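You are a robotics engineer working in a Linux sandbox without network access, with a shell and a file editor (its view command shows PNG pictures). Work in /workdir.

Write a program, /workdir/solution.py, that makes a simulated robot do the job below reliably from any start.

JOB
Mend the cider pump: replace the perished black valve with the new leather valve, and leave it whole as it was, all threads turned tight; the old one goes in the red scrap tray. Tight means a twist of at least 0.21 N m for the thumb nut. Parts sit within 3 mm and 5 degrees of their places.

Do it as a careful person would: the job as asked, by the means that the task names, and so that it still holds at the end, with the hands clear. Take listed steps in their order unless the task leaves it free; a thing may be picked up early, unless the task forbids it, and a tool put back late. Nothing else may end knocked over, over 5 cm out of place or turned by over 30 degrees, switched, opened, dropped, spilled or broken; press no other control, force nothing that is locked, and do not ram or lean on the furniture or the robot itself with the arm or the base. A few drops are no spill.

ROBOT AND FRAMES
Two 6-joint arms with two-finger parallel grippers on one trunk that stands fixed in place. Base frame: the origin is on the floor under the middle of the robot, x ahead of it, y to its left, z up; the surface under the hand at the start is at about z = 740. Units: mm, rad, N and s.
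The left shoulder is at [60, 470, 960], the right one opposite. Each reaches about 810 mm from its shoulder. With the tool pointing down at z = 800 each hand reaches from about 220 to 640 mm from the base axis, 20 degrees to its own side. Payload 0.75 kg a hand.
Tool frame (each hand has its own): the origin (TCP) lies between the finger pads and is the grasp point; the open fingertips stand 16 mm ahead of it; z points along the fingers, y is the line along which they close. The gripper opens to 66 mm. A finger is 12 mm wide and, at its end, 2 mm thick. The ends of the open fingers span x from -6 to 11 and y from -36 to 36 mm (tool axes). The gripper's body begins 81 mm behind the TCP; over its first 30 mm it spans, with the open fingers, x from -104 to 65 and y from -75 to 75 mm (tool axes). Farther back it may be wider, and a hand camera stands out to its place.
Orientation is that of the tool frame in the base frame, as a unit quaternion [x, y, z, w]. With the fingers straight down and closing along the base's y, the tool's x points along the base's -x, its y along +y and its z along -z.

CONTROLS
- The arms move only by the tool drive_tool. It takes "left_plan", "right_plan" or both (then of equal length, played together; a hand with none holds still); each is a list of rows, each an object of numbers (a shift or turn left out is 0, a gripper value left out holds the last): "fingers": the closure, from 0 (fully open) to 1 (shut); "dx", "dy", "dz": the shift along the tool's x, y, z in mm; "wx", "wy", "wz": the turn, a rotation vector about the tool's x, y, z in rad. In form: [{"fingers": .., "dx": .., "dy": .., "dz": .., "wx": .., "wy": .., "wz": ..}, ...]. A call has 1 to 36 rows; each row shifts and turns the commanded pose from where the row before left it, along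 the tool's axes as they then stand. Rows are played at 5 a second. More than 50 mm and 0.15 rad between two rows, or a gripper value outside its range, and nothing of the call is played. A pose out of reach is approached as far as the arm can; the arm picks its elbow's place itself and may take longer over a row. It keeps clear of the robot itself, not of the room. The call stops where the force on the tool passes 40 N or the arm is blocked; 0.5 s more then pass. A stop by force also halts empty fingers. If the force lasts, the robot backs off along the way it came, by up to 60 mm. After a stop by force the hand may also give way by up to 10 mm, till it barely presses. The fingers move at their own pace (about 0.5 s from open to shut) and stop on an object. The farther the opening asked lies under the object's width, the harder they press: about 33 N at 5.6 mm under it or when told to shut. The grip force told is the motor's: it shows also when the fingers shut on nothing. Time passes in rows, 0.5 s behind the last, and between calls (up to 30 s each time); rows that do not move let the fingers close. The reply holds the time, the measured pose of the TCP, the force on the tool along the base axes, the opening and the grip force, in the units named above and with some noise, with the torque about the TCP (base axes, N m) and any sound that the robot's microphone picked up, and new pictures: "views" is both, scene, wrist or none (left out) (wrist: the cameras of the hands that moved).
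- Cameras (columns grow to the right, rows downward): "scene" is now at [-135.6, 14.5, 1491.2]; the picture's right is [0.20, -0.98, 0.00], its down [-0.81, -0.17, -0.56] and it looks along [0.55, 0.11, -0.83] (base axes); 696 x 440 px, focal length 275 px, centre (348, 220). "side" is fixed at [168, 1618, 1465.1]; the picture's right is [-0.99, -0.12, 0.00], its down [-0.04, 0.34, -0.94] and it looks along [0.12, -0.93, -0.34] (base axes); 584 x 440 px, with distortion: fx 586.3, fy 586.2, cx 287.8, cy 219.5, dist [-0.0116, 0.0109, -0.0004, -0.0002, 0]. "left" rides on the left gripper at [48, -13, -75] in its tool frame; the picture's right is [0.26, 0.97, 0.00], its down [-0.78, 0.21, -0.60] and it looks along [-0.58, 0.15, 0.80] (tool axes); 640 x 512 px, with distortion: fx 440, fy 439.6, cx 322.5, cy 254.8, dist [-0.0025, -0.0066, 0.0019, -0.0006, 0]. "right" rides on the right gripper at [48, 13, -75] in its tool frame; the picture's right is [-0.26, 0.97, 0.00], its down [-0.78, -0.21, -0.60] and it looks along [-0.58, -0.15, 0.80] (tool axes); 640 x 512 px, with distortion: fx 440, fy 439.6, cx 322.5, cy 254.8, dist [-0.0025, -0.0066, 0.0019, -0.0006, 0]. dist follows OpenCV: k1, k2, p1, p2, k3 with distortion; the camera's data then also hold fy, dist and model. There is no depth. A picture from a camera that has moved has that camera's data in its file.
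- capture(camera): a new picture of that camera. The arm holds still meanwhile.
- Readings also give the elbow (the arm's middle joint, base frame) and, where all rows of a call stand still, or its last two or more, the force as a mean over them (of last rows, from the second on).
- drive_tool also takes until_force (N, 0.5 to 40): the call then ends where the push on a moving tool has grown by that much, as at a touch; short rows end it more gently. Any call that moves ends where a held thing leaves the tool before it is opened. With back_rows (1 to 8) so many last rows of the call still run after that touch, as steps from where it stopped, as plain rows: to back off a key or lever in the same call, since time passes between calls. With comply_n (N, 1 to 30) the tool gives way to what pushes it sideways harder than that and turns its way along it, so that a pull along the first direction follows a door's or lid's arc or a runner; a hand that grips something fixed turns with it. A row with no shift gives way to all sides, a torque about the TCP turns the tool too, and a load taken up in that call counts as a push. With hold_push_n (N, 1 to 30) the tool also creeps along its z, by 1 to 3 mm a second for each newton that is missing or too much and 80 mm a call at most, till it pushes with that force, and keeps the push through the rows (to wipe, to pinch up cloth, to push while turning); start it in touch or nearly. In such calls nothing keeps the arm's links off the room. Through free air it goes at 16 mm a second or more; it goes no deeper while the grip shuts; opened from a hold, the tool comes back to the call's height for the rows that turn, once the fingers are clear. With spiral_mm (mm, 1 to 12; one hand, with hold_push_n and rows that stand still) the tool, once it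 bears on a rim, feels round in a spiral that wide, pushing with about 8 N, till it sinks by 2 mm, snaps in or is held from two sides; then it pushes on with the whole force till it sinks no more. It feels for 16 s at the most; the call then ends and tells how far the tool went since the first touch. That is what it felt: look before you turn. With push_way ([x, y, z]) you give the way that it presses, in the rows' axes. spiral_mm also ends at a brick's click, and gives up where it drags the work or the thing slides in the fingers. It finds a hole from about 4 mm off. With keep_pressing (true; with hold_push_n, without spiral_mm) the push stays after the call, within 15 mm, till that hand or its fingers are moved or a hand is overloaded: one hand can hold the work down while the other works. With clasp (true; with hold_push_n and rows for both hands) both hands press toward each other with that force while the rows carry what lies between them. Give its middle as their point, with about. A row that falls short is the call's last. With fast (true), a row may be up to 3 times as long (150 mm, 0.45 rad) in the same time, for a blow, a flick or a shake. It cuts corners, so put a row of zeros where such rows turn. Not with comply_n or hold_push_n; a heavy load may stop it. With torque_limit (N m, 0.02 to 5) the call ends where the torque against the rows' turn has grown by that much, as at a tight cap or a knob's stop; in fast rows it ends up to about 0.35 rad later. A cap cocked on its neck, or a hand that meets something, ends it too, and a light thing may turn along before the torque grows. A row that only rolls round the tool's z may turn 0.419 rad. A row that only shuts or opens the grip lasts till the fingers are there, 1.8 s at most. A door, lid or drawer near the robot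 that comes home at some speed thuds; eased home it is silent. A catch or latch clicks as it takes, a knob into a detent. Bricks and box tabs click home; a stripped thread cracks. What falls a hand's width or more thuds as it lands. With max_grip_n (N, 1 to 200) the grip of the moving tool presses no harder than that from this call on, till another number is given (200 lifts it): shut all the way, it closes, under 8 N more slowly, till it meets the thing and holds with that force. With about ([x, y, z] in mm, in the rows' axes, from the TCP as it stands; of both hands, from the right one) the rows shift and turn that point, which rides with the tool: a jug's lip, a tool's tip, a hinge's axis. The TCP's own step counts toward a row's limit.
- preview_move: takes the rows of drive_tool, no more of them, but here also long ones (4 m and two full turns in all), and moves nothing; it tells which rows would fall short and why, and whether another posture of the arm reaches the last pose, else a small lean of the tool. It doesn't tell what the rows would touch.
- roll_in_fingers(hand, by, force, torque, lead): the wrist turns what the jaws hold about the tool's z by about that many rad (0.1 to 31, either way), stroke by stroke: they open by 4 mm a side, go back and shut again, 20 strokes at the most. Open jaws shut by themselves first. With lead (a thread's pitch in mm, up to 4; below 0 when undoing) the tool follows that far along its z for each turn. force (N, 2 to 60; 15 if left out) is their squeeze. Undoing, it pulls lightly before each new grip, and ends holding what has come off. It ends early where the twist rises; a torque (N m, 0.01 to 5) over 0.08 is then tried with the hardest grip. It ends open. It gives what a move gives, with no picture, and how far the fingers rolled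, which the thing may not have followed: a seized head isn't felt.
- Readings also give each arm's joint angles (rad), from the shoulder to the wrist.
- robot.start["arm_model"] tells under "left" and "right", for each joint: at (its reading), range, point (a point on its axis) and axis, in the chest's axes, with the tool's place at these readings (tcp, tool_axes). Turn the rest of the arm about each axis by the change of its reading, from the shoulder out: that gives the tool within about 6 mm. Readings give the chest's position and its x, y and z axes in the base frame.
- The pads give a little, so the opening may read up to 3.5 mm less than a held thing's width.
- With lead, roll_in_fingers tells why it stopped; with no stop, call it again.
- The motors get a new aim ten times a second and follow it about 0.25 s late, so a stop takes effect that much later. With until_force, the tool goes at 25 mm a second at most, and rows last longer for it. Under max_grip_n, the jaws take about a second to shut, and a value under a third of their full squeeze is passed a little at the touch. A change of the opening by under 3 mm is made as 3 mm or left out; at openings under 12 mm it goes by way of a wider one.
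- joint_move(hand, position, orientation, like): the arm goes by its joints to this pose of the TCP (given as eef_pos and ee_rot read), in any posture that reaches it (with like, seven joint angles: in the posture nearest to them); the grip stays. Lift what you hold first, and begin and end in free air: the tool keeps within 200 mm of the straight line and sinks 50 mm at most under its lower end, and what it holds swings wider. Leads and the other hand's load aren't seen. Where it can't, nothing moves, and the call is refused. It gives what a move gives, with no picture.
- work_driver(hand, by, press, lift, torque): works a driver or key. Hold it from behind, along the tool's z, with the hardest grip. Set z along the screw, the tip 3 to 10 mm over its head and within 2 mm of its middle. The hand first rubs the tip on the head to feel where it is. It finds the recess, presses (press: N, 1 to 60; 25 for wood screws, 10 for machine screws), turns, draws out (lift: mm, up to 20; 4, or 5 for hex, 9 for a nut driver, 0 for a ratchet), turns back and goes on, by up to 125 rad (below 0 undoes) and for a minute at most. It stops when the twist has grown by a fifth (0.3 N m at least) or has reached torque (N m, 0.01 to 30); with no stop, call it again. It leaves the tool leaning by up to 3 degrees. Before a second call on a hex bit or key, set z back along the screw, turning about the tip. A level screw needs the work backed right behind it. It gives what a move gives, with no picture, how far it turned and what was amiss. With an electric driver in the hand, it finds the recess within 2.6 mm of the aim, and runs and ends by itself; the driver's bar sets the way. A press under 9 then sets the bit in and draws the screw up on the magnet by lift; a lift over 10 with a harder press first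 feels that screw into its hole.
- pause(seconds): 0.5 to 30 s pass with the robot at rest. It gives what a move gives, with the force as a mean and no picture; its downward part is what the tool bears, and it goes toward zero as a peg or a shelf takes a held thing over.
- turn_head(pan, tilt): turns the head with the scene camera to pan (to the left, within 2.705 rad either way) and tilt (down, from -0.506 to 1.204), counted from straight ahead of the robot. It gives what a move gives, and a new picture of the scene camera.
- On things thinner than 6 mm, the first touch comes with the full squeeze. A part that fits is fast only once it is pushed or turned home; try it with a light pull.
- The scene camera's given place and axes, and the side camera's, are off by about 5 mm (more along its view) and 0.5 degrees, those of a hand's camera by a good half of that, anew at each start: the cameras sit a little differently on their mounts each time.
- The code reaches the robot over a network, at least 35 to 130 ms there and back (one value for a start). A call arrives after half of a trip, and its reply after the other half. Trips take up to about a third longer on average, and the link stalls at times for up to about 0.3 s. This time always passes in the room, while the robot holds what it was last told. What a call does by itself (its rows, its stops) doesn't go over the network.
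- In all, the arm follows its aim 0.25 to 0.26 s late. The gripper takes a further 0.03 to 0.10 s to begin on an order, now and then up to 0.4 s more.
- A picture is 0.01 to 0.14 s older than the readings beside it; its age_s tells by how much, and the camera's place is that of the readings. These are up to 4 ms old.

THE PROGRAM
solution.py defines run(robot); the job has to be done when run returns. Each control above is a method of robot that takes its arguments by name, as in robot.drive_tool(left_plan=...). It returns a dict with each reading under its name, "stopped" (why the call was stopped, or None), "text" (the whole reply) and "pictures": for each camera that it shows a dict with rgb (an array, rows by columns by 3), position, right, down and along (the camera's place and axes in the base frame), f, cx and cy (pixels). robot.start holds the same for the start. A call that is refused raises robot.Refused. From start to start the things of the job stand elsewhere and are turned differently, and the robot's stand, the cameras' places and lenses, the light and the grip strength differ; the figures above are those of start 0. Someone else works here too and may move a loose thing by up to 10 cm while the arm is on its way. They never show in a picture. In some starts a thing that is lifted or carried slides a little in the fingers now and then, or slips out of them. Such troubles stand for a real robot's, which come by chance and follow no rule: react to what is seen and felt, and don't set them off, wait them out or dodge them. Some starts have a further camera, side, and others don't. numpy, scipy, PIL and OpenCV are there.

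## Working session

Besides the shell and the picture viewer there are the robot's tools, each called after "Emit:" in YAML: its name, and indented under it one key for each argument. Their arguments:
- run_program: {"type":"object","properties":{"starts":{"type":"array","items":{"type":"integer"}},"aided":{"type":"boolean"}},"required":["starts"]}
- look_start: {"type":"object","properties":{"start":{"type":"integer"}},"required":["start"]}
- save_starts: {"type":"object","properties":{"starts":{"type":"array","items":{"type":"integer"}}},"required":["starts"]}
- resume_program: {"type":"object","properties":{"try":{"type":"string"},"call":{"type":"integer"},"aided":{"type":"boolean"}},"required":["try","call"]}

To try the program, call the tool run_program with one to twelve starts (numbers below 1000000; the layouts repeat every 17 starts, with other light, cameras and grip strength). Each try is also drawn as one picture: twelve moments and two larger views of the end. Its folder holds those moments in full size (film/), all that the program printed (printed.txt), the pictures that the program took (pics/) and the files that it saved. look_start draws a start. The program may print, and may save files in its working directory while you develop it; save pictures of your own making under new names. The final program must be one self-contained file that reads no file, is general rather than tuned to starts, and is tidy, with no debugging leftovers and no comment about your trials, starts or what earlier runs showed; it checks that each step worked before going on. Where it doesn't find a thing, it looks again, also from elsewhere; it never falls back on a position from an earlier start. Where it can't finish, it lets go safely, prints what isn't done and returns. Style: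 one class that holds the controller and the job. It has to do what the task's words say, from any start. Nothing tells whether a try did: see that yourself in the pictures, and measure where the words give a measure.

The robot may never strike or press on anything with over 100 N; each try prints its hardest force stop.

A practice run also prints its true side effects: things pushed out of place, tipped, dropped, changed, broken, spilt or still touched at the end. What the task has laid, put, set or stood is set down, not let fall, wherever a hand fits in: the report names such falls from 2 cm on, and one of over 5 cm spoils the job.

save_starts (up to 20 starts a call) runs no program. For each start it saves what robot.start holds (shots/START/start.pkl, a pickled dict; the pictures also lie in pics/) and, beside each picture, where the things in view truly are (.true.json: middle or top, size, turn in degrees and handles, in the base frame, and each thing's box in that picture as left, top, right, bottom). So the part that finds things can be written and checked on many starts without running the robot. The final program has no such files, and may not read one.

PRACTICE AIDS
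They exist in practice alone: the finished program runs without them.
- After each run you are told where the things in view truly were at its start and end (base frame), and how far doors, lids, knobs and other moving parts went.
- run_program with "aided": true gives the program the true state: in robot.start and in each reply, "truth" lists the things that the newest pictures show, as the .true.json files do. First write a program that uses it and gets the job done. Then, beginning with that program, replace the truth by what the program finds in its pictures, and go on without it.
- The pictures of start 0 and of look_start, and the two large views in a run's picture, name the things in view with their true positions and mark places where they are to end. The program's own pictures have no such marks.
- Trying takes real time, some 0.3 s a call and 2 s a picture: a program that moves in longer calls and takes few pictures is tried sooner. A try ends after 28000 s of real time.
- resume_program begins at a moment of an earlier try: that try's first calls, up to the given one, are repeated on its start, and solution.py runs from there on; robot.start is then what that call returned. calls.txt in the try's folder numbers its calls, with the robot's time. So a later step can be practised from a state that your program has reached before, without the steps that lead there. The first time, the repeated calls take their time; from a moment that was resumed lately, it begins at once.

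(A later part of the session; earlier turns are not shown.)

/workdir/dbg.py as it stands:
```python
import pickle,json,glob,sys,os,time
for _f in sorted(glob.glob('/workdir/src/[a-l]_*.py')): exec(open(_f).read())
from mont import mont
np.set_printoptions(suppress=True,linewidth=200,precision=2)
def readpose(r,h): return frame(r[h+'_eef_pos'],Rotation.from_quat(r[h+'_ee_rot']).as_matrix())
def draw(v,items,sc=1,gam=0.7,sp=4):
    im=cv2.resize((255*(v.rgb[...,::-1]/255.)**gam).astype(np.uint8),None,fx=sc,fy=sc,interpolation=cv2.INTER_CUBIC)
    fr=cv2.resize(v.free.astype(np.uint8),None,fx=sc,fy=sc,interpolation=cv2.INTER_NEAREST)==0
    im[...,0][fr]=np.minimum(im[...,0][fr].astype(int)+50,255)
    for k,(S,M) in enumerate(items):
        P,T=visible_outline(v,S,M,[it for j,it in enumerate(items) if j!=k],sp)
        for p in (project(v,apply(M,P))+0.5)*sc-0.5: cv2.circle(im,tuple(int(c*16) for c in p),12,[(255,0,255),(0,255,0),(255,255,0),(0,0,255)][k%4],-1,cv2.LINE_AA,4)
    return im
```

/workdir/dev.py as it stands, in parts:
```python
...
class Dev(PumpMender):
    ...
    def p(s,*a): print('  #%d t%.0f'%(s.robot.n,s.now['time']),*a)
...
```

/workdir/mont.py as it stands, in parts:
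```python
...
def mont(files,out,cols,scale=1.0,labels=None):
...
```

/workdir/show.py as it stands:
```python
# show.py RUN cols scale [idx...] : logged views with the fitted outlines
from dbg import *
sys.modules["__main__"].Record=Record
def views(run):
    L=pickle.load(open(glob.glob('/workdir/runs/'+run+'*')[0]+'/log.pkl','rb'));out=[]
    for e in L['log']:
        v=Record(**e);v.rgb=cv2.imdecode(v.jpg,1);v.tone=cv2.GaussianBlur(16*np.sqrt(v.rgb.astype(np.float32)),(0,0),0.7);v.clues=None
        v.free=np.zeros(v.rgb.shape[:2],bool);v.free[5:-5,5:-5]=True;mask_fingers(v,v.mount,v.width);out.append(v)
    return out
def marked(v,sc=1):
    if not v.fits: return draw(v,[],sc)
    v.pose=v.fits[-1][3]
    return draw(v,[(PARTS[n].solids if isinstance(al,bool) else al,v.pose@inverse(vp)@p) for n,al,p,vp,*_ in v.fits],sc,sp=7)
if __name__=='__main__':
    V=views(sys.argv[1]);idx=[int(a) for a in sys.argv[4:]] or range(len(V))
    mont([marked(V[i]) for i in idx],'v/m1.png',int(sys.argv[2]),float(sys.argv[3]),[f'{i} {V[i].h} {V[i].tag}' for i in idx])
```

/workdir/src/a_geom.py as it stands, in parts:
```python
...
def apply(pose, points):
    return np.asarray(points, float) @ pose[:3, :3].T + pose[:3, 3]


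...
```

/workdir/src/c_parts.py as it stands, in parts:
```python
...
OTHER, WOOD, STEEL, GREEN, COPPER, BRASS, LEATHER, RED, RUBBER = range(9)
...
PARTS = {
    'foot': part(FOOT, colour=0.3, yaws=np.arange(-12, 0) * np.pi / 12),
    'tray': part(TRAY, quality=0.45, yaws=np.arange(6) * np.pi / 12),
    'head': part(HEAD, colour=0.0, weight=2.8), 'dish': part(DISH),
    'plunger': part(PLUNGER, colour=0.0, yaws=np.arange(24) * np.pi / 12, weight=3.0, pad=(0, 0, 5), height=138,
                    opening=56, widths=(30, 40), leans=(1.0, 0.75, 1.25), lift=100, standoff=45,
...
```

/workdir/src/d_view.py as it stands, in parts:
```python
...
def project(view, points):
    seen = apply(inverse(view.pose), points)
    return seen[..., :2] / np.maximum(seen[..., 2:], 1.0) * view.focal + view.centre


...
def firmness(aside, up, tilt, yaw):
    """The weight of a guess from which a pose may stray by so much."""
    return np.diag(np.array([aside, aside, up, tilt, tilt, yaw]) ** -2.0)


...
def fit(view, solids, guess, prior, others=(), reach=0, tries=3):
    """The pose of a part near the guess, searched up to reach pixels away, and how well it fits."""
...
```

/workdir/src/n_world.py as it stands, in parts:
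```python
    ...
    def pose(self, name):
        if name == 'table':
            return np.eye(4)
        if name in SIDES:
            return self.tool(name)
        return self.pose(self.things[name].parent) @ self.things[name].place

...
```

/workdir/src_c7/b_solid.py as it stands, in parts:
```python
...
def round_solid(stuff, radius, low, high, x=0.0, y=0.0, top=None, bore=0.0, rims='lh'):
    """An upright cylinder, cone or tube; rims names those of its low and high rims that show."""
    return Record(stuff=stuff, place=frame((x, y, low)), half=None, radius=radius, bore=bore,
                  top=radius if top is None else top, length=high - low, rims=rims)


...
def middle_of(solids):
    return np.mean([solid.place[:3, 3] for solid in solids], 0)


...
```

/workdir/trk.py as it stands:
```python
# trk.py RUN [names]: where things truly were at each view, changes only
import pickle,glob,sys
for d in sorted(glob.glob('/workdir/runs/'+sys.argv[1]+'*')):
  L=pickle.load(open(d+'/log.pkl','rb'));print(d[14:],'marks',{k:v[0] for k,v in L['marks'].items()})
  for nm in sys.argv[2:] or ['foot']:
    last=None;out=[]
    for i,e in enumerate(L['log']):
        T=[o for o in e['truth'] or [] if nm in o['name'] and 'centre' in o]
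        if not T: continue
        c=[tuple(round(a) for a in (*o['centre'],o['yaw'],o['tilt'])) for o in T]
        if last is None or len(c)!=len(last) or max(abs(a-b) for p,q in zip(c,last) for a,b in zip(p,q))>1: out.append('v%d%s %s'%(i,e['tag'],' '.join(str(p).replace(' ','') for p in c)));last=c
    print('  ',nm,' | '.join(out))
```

```bash
cd /workdir; cut -c1-170 runs/039*/dev.txt
```

```text
  #338 t560 === STEP 3 plunger
  #338 t560 take plunger left lean 1.00 merit 1.03 to [285. 320. 740.]
  #340 t568 went left [352.5  68.8 978. ] off [1.1 1.2 8.8] 3s
  #341 t568 v0 foot BAD q0.00 c0.57 n0 d [0. 0. 0.] tilt 0.0 
  #341 t568 v0 foot BAD q0.00 c0.57 n0 d [0. 0. 0.] tilt 0.0 
  #341 t568 v0 plunger ok q0.86 c1.00 n82 d [0.8 1.7 1.9] tilt 0.0 err [-0.2  1.7  2.4] true [390.0, 64.0, 875.0] yaw -107 tilt 0
  #342 t570 settle x0 [ 0.5  1.2 -0.9] [ 0.2  0.2 -0. ]
  #343 t570 v1 foot BAD q0.81 c0.42 n78 d [-2.7 -1.6  2.9] tilt 1.3 
  #343 t570 v1 foot BAD q0.81 c0.42 n78 d [-2.7 -1.6  2.9] tilt 1.3 
  #343 t570 v1 plunger ok q0.91 c1.00 n103 d [-1.  -0.3  0.7] tilt 0.1 err [-1.2  1.5  3.1] true [390.0, 64.0, 875.0] yaw -107 tilt 0
  #345 t574 settle x1 [ 0.3  0.1 -0.4] [ 0.1 -0.3 -0.1]
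  #347 t576 clamp left plunger 34.0 32.9
  #355 t584 slide to 100 x8: 100.2 aside [0.5 0.2 0.1] [-0.  -1.5] F [1.3, -4.3, -8.4]
  #356 t584 v2 plunger ok q0.92 c1.00 n90 d [0.2 0.4 0.8] tilt 1.0 err [-0.   2.6  4. ] true [388.0, 65.0, 975.0] yaw -107 tilt 1
  #358 t592 went left [283.  318.2 912.6] off [ 0.9 -1.1  1.3] 7s
  #359 t592 v3 plunger ok q0.84 c1.00 n89 d [-0.1  0.5 -0. ] tilt 0.2 err [-3.   4.1  3.8] true [284.0, 316.0, 832.0] yaw -53 tilt 1
  #360 t594 settle x0 [-0.   0.7 -0.3] [ 0.   0.  -0.4]
  #366 t600 slide to -14 x6: 3.7 aside [-1.3 -0.2  0.6] [-2.4 -1.4] F [-3.3, -1.5, 11.8]
  #370 t604 v4 plunger ok q0.88 c1.00 n88 d [-1.  -2.1  2.5] tilt 0.3 err [-2.   4.3  3. ] true [283.0, 316.0, 802.0] yaw -53 tilt 0
Done: lift out the plunger with the head
  #370 t604 === STEP 4 barrel
  #370 t604 take barrel left lean 0.90 merit 1.03 to [285. 200. 740.]
  #373 t618 went left [402.  107.8 909.9] off [-1.1 -0.2  0.4] 10s
  #374 t618 v5 foot ok q0.85 c0.85 n227 d [-2.9  7.7 -0.8] tilt 1.9 
  #374 t618 v5 barrel ok q0.92 c0.83 n161 d [ 0.2 -0.4 -0.2] tilt 0.2 err [-0.9 -0.3 -0.2] true [390.0, 64.0, 836.0] yaw -107 tilt 0
  #375 t621 settle x0 [-0.9  0.6 -1.2] [ 0.2  0.2 -0. ]
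  #376 t621 v6 foot ok q0.87 c0.85 n215 d [ 1.6 -1.8  0.3] tilt 0.7 
  #376 t621 v6 barrel ok q0.96 c0.86 n140 d [-0.2 -0.2 -0.1] tilt 0.1 err [-0.9 -0.6 -0.2] true [390.0, 64.0, 836.0] yaw -107 tilt 0
  #378 t624 settle x1 [ 0.3  0.2 -1.2] [-0.2  0.   0.4]
  #380 t627 clamp left barrel 55.1 33.2
  #384 t631 slide to 42 x4: 41.4 aside [ 0.7  0.6 -0.5] [ 0.8 -0.3] F [4.0, -3.3, -9.3]
  #385 t631 v7 barrel ok q0.90 c0.93 n219 d [1.5 2.2 0.4] tilt 1.9 err [0.3 1.  0.5] true [387.0, 65.0, 877.0] yaw -106 tilt 1
  #387 t637 went left [287.1 199.9 862.5] off [-0.4 -0.1 -0.3] 6s
  #388 t637 v8 barrel ok q0.95 c0.90 n223 d [-1.2  0.6 -0.1] tilt 1.6 err [-3.2  0.6 -0.4] true [283.0, 200.0, 822.0] yaw -168 tilt 2
  #389 t640 settle x0 [ 0.5 -0.4  0.3] [0.1 0.  0.1]
  #396 t647 slide to -14 x7: -0.7 aside [ 0.3 -0.2 -0.1] [ 0.4 -0. ] F [-2.4, 5.3, 15.5]
  #400 t650 v9 barrel ok q0.82 c0.78 n207 d [0.1 0.6 0. ] tilt 0.3 err [-2.7  0.   0. ] true [283.0, 201.0, 790.0] yaw -168 tilt 0
Done: lift off the barrel
  #400 t650 === STEP 5 guard
  #400 t650 take guard left lean 0.75 merit 0.95 to [ 285. -120.  740.]
  #403 t665 went left [358.1  72.3 851.8] off [-1.   0.1 -1.1] 11s
  #404 t665 v10 foot ok q0.85 c0.62 n494 d [0.1 0.8 2. ] tilt 0.5 
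  #404 t665 v10 guard ok q0.85 c1.00 n295 d [-0.5  0.2  0.1] tilt 0.1 err [-0.4  0.2  0.6] true [389.0, 64.0, 799.0] yaw -107 tilt 0
  #405 t667 settle x0 [-0.1  0.4 -1. ] [-0.   0.2 -0.4]
  #406 t667 v11 foot ok q0.86 c0.76 n502 d [-0.1  0.8  0. ] tilt 0.1 
  #406 t667 v11 guard ok q0.88 c1.00 n338 d [ 0.8 -0.  -0.3] tilt 0.2 err [0.3 0.2 0.3] true [389.0, 64.0, 799.0] yaw -107 tilt 0
  #407 t669 settle x0 [ 0.7 -0.1 -1.2] [-0.   0.   0.1]
  #409 t672 clamp left guard 43.7 32.8
  #413 t676 slide to 30 x4: 29.6 aside [0.4 0.3 0.2] [-0.4  0.7] F [2.0, -3.3, -1.9]
  #414 t676 v12 guard ok q0.93 c1.00 n378 d [ 0.3 -0.3 -0. ] tilt 0.7 err [-0.   0.3 -0.2] true [390.0, 63.0, 829.0] yaw -107 tilt 1
  #417 t685 went left [ 285.8 -116.1  802.3] off [-0.4  1.  -1. ] 9s
  #418 t685 v13 guard ok q0.90 c1.00 n374 d [ 0.1 -0.4 -0.4] tilt 0.3 err [-2.2 -1.1  0.1] true [283.0, -118.0, 784.0] yaw 165 tilt 0
  #419 t687 settle x0 [0.2 0.5 0.5] [ 0.2  0.2 -0.2]
  #425 t694 slide to -14 x6: 0.4 aside [ 0.2 -0.1 -0.2] [-0.8  2.4] F [-3.1, 8.0, 11.1]
  #429 t697 v14 guard ok q0.86 c1.00 n305 d [ 0.   0.2 -0. ] tilt 0.2 err [-2.2 -1.1  0.5] true [284.0, -121.0, 753.0] yaw 165 tilt 0
Done: take out the valve guard
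  #429 t697 === STEP 6 old valve
  #429 t697 take old valve right lean 0.75 merit 0.92 to [ 460.6 -170.7  748.8]
  #433 t709 went left [ 300.  380. 1060.] off [0.2 1.3 0.3] 8s
  #434 t713 went right [352.6  57.4 841.7] off [ 1.   2.3 12. ] 4s
  #435 t713 v15 foot ok q0.88 c0.52 n581 d [1.2 1.6 2.1] tilt 0.5 
  #436 t715 settle x0 [-0.2 -1.5 -0.9] [-0.1  0.4  0.1]
  #437 t715 v16 foot ok q0.82 c0.72 n646 d [-0.1 -0.7  0.5] tilt 0.1 
  #446 t726 settle x8 [-0.2 -0.9 -1.8] [-0.2 -0.7 -0.3]
  #448 t728 clamp right old valve 24.4 33.5
  #451 t731 slide to 32 x3: 33.3 aside [-0.1  0.  -0.2] [ 0.3 -0.3] F [1.4, 5.0, -5.0]
  #452 t731 v17 old valve ok q0.79 c0.96 n143 d [ 0.4  0.2 -0.6] tilt 3.7 err [-1.8 -0.1 -0.3] true [390.0, 66.0, 824.0] yaw -107 tilt 0
  #454 t738 went right [ 456.5 -168.5  808.2] off [ 0.7 -1.  -1.1] 7s
  #455 t738 v18 old valve ok q0.81 c0.96 n143 d [ 0.4 -0.4 -0.2] tilt 1.1 err [0.7 1.  1.6] true [459.0, -173.0, 787.0] yaw -150 tilt 4
  #456 t740 settle x0 [1.6 0.2 1.4] [ 0.1 -0.2 -0.1]
  #465 t749 slide to -14 x9: -4.0 aside [ 0.4  0.7 -0.4] [-2.1 -1.7] F [-2.2, -4.8, 12.1]
  #469 t753 v19 old valve ok q0.79 c0.77 n143 d [ 1.5 -0.4 -3.8] tilt 0.3 err [ 2.4 -0.4  1.1] true [460.0, -169.0, 753.0] yaw -150 tilt 0
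  #471 t758 went right [ 366.5 -177.7  917. ] off [0.5 1.  1.8] 4s
  #472 t758 v20 tray ok q0.62 c0.76 n296 d [-1.6 -6.7 -4.7] tilt 2.4 err [-0.2  0.3  0.6] true [457.0, -178.0, 752.0] yaw -85 tilt 0
  #473 t758 v21 old valve ok q0.88 c0.51 n83 d [-0.6  8.1  4.3] tilt 0.4 err [0.4 0.6 0.6] true [460.0, -169.0, 753.0] yaw -150 tilt 0
Done: lay the old valve in the scrap tray
  #473 t758 === STEP 7 new valve
  #473 t758 take new valve left lean 0.60 merit 1.03 to [390.8  64.  782. ]
  #475 t763 went right [ 300. -380. 1060.] off [0.  0.1 0.1] 3s
  #476 t767 went left [428.9 356.5 812.2] off [-1.  -0.5  0.8] 3s
  #477 t767 v22 new valve ok q0.78 c0.28 n151 d [ 4.2  5.6 -3.6] tilt 1.1 err [-0.8 -0.  -0.7] true [450.0, 390.0, 753.0] yaw -90 tilt 0
  #478 t769 settle x0 [-0.4  0.6 -0.3] [ 0.1 -0.1  0.1]
  #479 t769 v23 new valve ok q0.78 c0.25 n176 d [ 1.4  3.  -1.9] tilt 0.5 err [ 0.8  3.2 -2.5] true [450.0, 390.0, 753.0] yaw -90 tilt 0
  #481 t772 settle x1 [ 0.6  0.1 -0.7] [ 0.4 -0.2 -0.3]
  #483 t774 clamp left new valve 24.4 33.0
  #486 t777 slide to 22 x3: 21.2 aside [-0.1  0.  -0.4] [-0.1 -0.1] F [2.5, -1.4, -5.9]
  #487 t777 v24 new valve ok q0.79 c0.49 n148 d [0.3 0.6 0. ] tilt 0.4 err [ 1.1  3.8 -2.3] true [450.0, 390.0, 774.0] yaw -90 tilt 0
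  #490 t785 went left [384.2  64.9 838.4] off [ 0.1  0.7 -0.5] 8s
  #491 t785 v25 new valve ok q0.80 c0.28 n149 d [-0.1  0.   0. ] tilt 0.4 err [ 1.   0.8 -1.4] true [388.0, 64.0, 824.0] yaw -156 tilt 1
  #492 t790 went right [232.  -76.4 955.3] off [ 1.1 -0.3  1.3] 4s
  #493 t790 v26 foot ok q0.81 c0.76 n440 d [-1.5 -0.1 -0.8] tilt 0.2 
  #493 t790 v26 new valve ok q0.79 c0.16 n34 d [-1.2 -0.9 -2. ] tilt 0.6 err [-0.6 -0.6 -3.1] true [389.0, 64.0, 824.0] yaw -156 tilt 0
  #494 t794 went right [466.  -93.4 999.5] off [ 0.7 -0.  -1. ] 4s
  #495 t794 v27 foot ok q0.76 c0.73 n520 d [-0.  -3.6 -0.8] tilt 0.9 
  #495 t794 v27 new valve ok q0.81 c0.37 n51 d [ 0.7  0.6 -0.5] tilt 1.0 err [ 0.6  0.1 -3.8] true [389.0, 64.0, 824.0] yaw -156 tilt 0
  #495 t794 gate new valve (15, -4, 'foot')
  #498 t797 slide to 17 x3: 16.6 aside [-0.4  0.6 -0.7] [-1.5  1.4] F [1.0, -0.6, 2.1]
  #504 t804 settle x6 [-0.6  0.2 -1.4] [-0.9  0.6 -0.6]
  #508 t808 slide to -4 x4: -3.1 aside [-1.4  0.2 -0.6] [ 0.3 -0.4] F [-2.4, 2.6, 3.0]
  #509 t808 v28 foot ok q0.75 c0.70 n518 d [ 0.6 -0.4  0.8] tilt 0.6 
  #509 t808 v28 new valve ok q0.83 c0.44 n33 d [-0.3 -0.   3.1] tilt 1.1 err [ 0.5  0.2 -0. ] true [388.0, 64.0, 791.0] yaw -155 tilt 1
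  #509 t808 rise 0.5
  #513 t812 v29 foot ok q0.79 c0.74 n557 d [-0.2  0.3 -0. ] tilt 0.2 
  #513 t812 v29 new valve ok q0.98 c0.35 n58 d [-0.1 -1.2  0.1] tilt 0.1 err [ 0.7 -0.8  0.1] true [388.0, 64.0, 791.0] yaw -155 tilt 0
Done: seat the new valve
  #513 t812 === STEP 8 guard
  #513 t812 take guard left lean 0.75 merit 0.83 to [388.6  63.4 786. ]
  #515 t822 went right [ 300. -380. 1060.] off [-1.4  0.4 -1.8] 5s
  #517 t829 went left [293.8 -86.5 805.8] off [-0.7  1.4 -1.1] 7s
  #518 t829 v30 guard BAD q0.10 c1.00 n234 d [-0.1  8.4 -7.6] tilt 0.2 err [-44.9 -22.3  -7.1] true [331.0, -91.0, 753.0] yaw 168 tilt 0
  #518 t829 v30 guard BAD q0.25 c1.00 n90 d [ -1.5  28.8 -10.2] tilt 0.4 err [-46.2  -1.8  -9.8] true [331.0, -91.0, 753.0] yaw 168 tilt 0
  #518 t829 RECOVER guard ['on.py", line 1419, in approach', 'ution.py", line 1141, in sight']
  #521 t838 went left [ 300.  380. 1060.] off [-1.3  0.4  0.5] 6s
  #522 t841 went right [ 106.7 -167.5 1093.7] off [-1.2  0.5  0.8] 3s
  #523 t841 v31 guard ok q0.86 c1.00 n80 d [329.2 -90.4 743. ] tilt 1.5 err [-1.4  0.8  3.5] true [331.0, -91.0, 753.0] yaw 168 tilt 0
  #524 t846 went right [ 237.3 -112.   916.2] off [1.1 0.1 1.3] 5s
  #525 t846 v32 guard ok q0.88 c1.00 n137 d [ 2.6 -0.7 -1.7] tilt 0.3 err [1.1 0.3 1.8] true [331.0, -91.0, 753.0] yaw 168 tilt 0
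  #525 t846 take guard right lean 0.60 merit 1.05 to [285. -80. 740.]
  #527 t858 went right [ 352.9 -112.4  812.2] off [-0.1  0.7 -0.1] 5s
  #528 t858 v33 guard ok q0.83 c1.00 n271 d [ 1.6 -1.1 -0.4] tilt 0.6 err [ 2.6 -0.6  1.4] true [331.0, -91.0, 753.0] yaw 168 tilt 0
  #529 t860 settle x0 [-0.7  0.1 -0.1] [-0.2 -0.1 -0.1]
  #530 t860 v34 guard ok q0.84 c1.00 n311 d [ 0.   0.3 -0.1] tilt 0.5 err [ 2.6 -0.4  1.3] true [331.0, -91.0, 753.0] yaw 168 tilt 0
  #532 t863 settle x1 [-0.8 -0.2 -0.9] [ 0.   0.4 -0.1]
  #534 t866 clamp right guard 43.7 33.3
  #537 t869 slide to 22 x3: 22.8 aside [ 0.2 -0.1 -0.4] [0.8 0.5] F [4.5, 2.9, -5.7]
  #538 t869 v35 guard ok q0.78 c1.00 n320 d [-0.2  0.2  0.1] tilt 0.3 err [1.4 0.1 0.2] true [331.0, -92.0, 777.0] yaw 168 tilt 0
  #539 t872 went right [286.5 -81.1 802.5] off [-1.9 -0.3 -1.3] 3s
  #540 t872 v36 guard ok q0.83 c1.00 n318 d [-0.2  0.1 -0. ] tilt 0.2 err [2.4 0.4 1.1] true [281.0, -80.0, 783.0] yaw 171 tilt 0
  #541 t874 settle x0 [0.8 0.7 0.2] [ 0.2 -0.  -0.3]
  #547 t880 slide to -14 x6: 0.3 aside [-0.5 -0.4  0.7] [-0.4 -2.3] F [-3.0, -6.7, 19.1]
  #551 t884 v37 guard ok q0.84 c1.00 n293 d [ 1.1 -0.5  0.7] tilt 0.5 err [ 2.8 -0.6  1.2] true [284.0, -77.0, 753.0] yaw 170 tilt 0
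  #551 t884 take guard right lean 0.60 merit 1.05 to [285. -80. 740.]
  #553 t893 went right [308.  -99.1 811.6] off [-0.2 -0.8  0.3] 2s
  #554 t893 v38 guard ok q0.87 c1.00 n268 d [-0.   0.4  0.1] tilt 0.5 err [ 2.7 -0.3  1.4] true [284.0, -77.0, 753.0] yaw 170 tilt 0
  #555 t896 settle x0 [-1.  -0.5 -0.3] [-0.4  0.1 -0.1]
  #556 t896 v39 guard ok q0.87 c1.00 n313 d [-0.  -0.1 -0.1] tilt 0.5 err [ 2.7 -0.4  1.3] true [284.0, -77.0, 753.0] yaw 170 tilt 0
  #558 t899 settle x1 [ 0.1  0.7 -1.1] [ 0.1  0.1 -0. ]
  #560 t902 clamp right guard 43.7 32.9
  #563 t905 slide to 22 x3: 21.2 aside [ 0.2 -0.  -0.1] [-0.2  0.4] F [3.7, 3.7, -5.2]
  #564 t905 v40 guard ok q0.83 c1.00 n316 d [-0.4  0.3 -0.2] tilt 0.7 err [ 2.5 -0.5  1.2] true [284.0, -77.0, 774.0] yaw 170 tilt 0
  #565 t907 went right [286.9 -81.9 803.3] off [-1.1 -1.1 -2. ] 3s
  #566 t907 v41 guard ok q0.80 c1.00 n316 d [-0.1  0.2 -0.1] tilt 0.3 err [2.1 0.5 0.4] true [282.0, -81.0, 783.0] yaw 172 tilt 0
  #567 t910 settle x0 [ 0.  -0.7 -0.3] [-0.  -0.3  0.1]
  #574 t917 slide to -14 x7: 0.2 aside [-0.7 -0.4  1.2] [-2.3 -2.4] F [-1.7, -2.0, 15.0]
  #578 t921 v42 guard ok q0.88 c1.00 n292 d [ 0.6 -1.  -0.1] tilt 0.5 err [ 2.3 -0.9  0.4] true [286.0, -77.0, 753.0] yaw 170 tilt 0
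  #578 t921 take guard right lean 0.60 merit 1.05 to [285. -80. 740.]
  #580 t930 went right [309.7 -99.2 810.8] off [-0.1  0.4  0.6] 2s
  #581 t930 v43 guard ok q0.86 c1.00 n270 d [0.  0.5 0.9] tilt 0.5 err [ 2.3 -0.5  1.4] true [286.0, -77.0, 753.0] yaw 170 tilt 0
  #582 t932 settle x0 [-0.1  0.6  0.1] [-0.2  0.   0.1]
  #583 t932 v44 guard ok q0.86 c1.00 n312 d [-0.1 -0.1 -0.3] tilt 0.5 err [ 2.2 -0.6  1.1] true [286.0, -77.0, 753.0] yaw 170 tilt 0
  #585 t935 settle x1 [ 0.3 -0.   0.2] [-0.4 -0.2 -0. ]
  #587 t937 clamp right guard 43.7 33.3
  #591 t942 slide to 22 x4: 21.8 aside [ 0.5 -0.5  0. ] [1.  0.7] F [1.6, 1.0, -6.3]
  #592 t942 v45 guard ok q0.81 c1.00 n322 d [-0.4  0.2  0. ] tilt 1.0 err [ 1.9 -0.2 -0.1] true [285.0, -78.0, 776.0] yaw 170 tilt 1
  #593 t944 went right [286.4 -81.4 801.1] off [-0.8 -0.7 -1.2] 3s
  #594 t944 v46 guard ok q0.85 c1.00 n322 d [-0.1  0.2 -0.1] tilt 0.4 err [ 2.4 -0.1  0.3] true [282.0, -80.0, 784.0] yaw 172 tilt 0
  #595 t946 settle x0 [0.7 1.1 0.4] [ 0.4 -0.2 -0.1]
  #601 t953 slide to -14 x6: 0.6 aside [-0.5 -0.8  1.1] [-0.8 -2.4] F [-5.0, -7.0, 17.6]
  #605 t957 v47 guard ok q0.87 c1.00 n296 d [ 0.5 -0.8  0.5] tilt 0.5 err [ 2.6 -0.7  1. ] true [284.0, -77.0, 753.0] yaw 170 tilt 0
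Stopped, as I cannot get the guard to its place. Not done: put back the valve guard; put back the barrel; put back the plunger with the head; start the second nut on its 
  #607 t964 went right [ 300. -380. 1060.] off [ 1.  -0.4  1.3] 6s
```

```bash
cd /workdir; python3 trk.py 039 guard; cat > t35.py <<'E'
from show import *
V=views(sys.argv[1]);ims=[];R=int(sys.argv[2]);S=400//R if R<=200 else 1
for i in map(int,sys.argv[3:]):
    v=V[i];n,al,p,vp=v.fits[-1][:4];c=project(Record(pose=vp,focal=v.focal,centre=v.centre),apply(p,middle_of(al))).astype(int);c=np.clip(c,R,(640-R,512-R))
    v.fits=v.fits[-1:];S=max(1,260//R)
    ims.append(marked(v,S)[S*(c[1]-R):S*(c[1]+R),S*(c[0]-R):S*(c[0]+R)][::-1,::-1].copy())
mont(ims,'v/m1.png',3,1.0,sys.argv[3:])
E
python3 t35.py 039 65 26 27 28 29; cp v/m1.png v/m2.png; python3 t35.py 039 130 22 23 24 25 17 19
```

```text
039_start0 marks {0: 0, 1: 20, 2: 166, 3: 338, 4: 370, 5: 400, 6: 429, 7: 473, 8: 513}
   guard v10#404 (389,64,799,-107,0) | v12#414 (390,63,829,-107,1) | v13#418 (283,-118,784,165,0) | v14#429 (284,-121,753,165,0) | v30#518 (331,-91,753,168,0) | v35#538 (331,-92,777,168,0) | v36#540 (281,-80,783,171,0) | v37#551 (284,-77,753,170,0) | v40#564 (284,-77,774,170,0) | v41#566 (282,-81,783,172,0) | v42#578 (286,-77,753,170,0) | v45#592 (285,-78,776,170,1) | v46#594 (282,-80,784,172,0) | v47#605 (284,-77,753,170,0)
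```

View /workdir/v/m2.png

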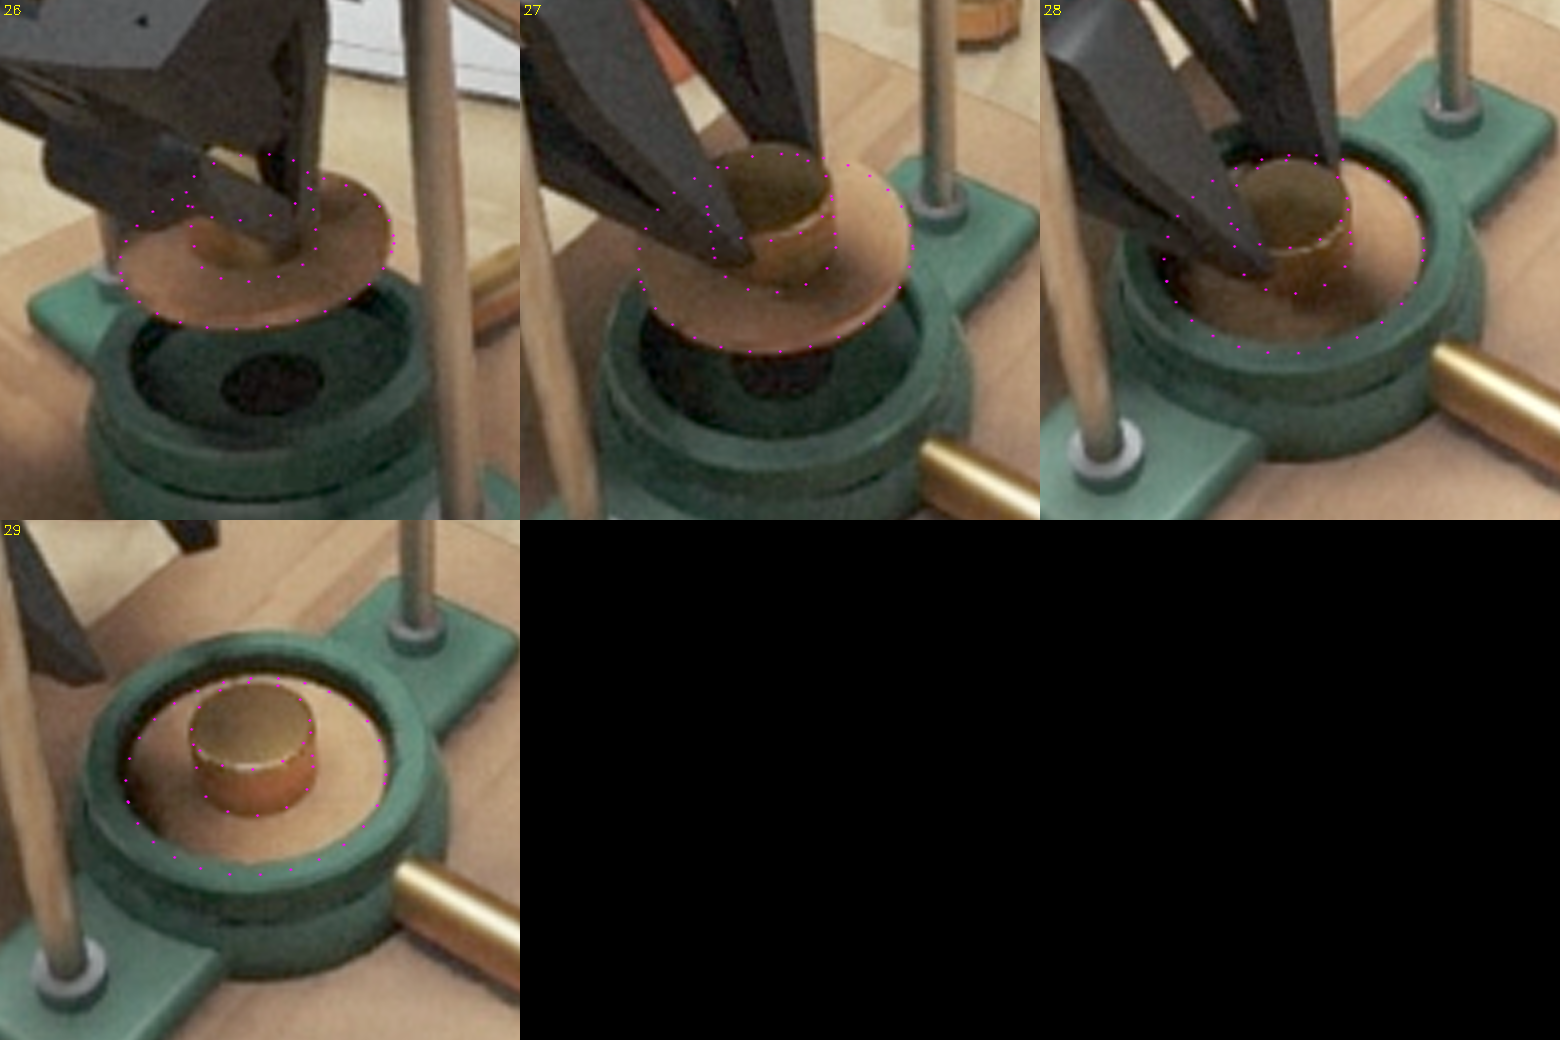

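View /workdir/v/m1.png

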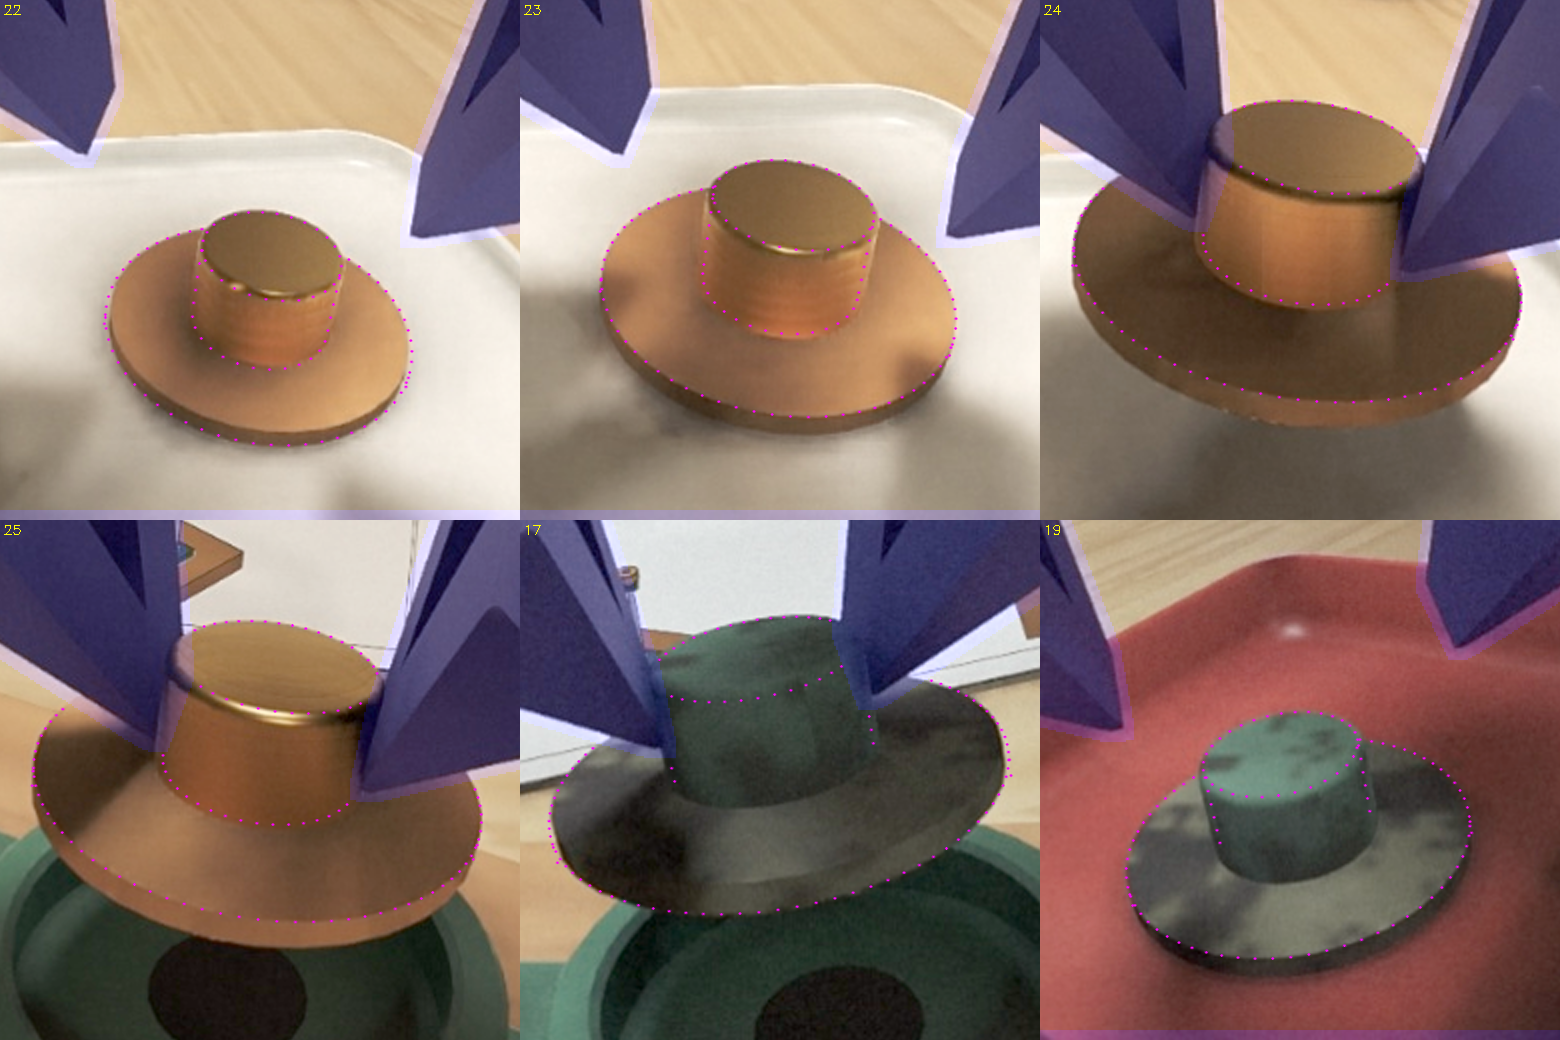

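```bash
cd /workdir; cat > t36.py <<'E'
from show import *
V=views('039')
def ev(S,idx,name):
    q=[];z=[]
    for i in idx:
        v=V[i];n,al,p,vp=[f for f in v.fits if f[0]==name][-1][:4];v.pose=vp
        oth=[(PARTS['foot'].solids,v.world['foot'])]+[(t.solids,P) for t,P in v.hiding]
        r=fit(v,S,p,firmness(3,4,.025,.001),oth,24);q.append(r.quality);z.append(np.r_[r.pose[:3,3]-p[:3,3],np.degrees(np.arccos(min(1,r.pose[2,2])))])
    return np.array(q),np.array(z)
for rb in (12,12.4,12.8):
  for th in (3.5,4,4.5):
    for top in (17.6,18.2):
        q,z=ev([round_solid(LEATHER,27,0,th),round_solid(BRASS,rb,th,top)],(22,23,24,25,26,27),'new valve');print(rb,th,top,q,q.mean().round(3),z[:,2])
for rims in ('h','lh'):
    q,z=ev([round_solid(RUBBER,27,0,4),round_solid(RUBBER,12.4,4,18,rims=rims)],(17,18,19,21),'old valve');print(rims,q,z[:,2],z[:,3])
E
python3 t36.py
```

```text
12 3.5 17.6 [0.63 0.83 0.79 0.83 0.52 0.81] 0.733 [ -0.89   0.23   0.31   0.31 -16.95   1.99]
12 3.5 18.2 [0.81 0.79 0.81 0.84 0.49 0.82] 0.759 [ -1.81   0.02  -0.27  -0.3  -16.78   1.69]
12 4 17.6 [0.74 0.78 0.74 0.75 0.76 0.78] 0.76 [-1.64  0.03  0.21  0.14  2.03  1.76]
12 4 18.2 [0.69 0.79 0.7  0.73 0.76 0.8 ] 0.744 [-0.71 -0.28 -0.28 -0.31  2.03  1.46]
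12 4.5 17.6 [0.71 0.66 0.63 0.7  0.55 0.82] 0.679 [ -2.08  -0.37   0.3    0.21 -17.83   1.74]
12 4.5 18.2 [0.77 0.76 0.63 0.67 0.54 0.81] 0.696 [ -2.13  -0.43  -0.31  -0.33 -17.7    1.29]
12.4 3.5 17.6 [0.85 0.85 0.87 0.89 0.52 0.82] 0.799 [ -1.79   0.15   0.17   0.23 -17.06   2.1 ]
12.4 3.5 18.2 [0.78 0.76 0.82 0.83 0.76 0.83] 0.798 [-1.78 -0.02 -0.58 -0.56  2.17  1.75]
12.4 4 17.6 [0.81 0.83 0.78 0.81 0.74 0.8 ] 0.794 [-1.84 -0.06  0.14  0.05  2.09  1.86]
12.4 4 18.2 [0.82 0.82 0.74 0.76 0.51 0.82] 0.745 [ -2.31  -0.38  -0.42  -0.37 -17.46   1.51]
12.4 4.5 17.6 [0.81 0.79 0.65 0.68 0.55 0.81] 0.715 [ -2.2   -0.4   -0.1    0.   -17.72   1.61]
12.4 4.5 18.2 [0.82 0.8  0.7  0.71 0.51 0.79] 0.722 [ -2.37  -0.64  -0.4   -0.5  -17.8    1.39]
12.8 3.5 17.6 [0.92 0.9  0.88 0.88 0.52 0.82] 0.82 [ -1.8    0.02   0.1    0.   -17.13   1.83]
12.8 3.5 18.2 [0.79 0.79 0.84 0.85 0.51 0.83] 0.768 [ -1.63   0.15  -0.71  -0.57 -17.15   1.66]
12.8 4 17.6 [0.81 0.87 0.76 0.87 0.56 0.83] 0.783 [ -2.23  -0.25  -0.13  -0.02 -17.45   1.63]
12.8 4 18.2 [0.83 0.85 0.75 0.88 0.52 0.83] 0.777 [ -2.36  -0.48  -0.47  -0.44 -17.49   1.43]
12.8 4.5 17.6 [0.85 0.83 0.71 0.66 0.53 0.8 ] 0.73 [ -2.19  -0.42  -0.21  -0.2  -17.74   1.35]
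12.8 4.5 18.2 [0.85 0.84 0.71 0.71 0.52 0.8 ] 0.738 [ -2.66  -0.8   -0.65  -0.53 -17.88   1.16]
h [0.62 0.56 0.79 0.94] [-0.3  -0.15 -0.49 -1.06] [4.6  1.21 0.49 0.41]
lh [0.56 0.49 0.81 0.93] [-0.31 -0.3  -0.49 -1.02] [4.63 1.51 0.4  0.44]
```

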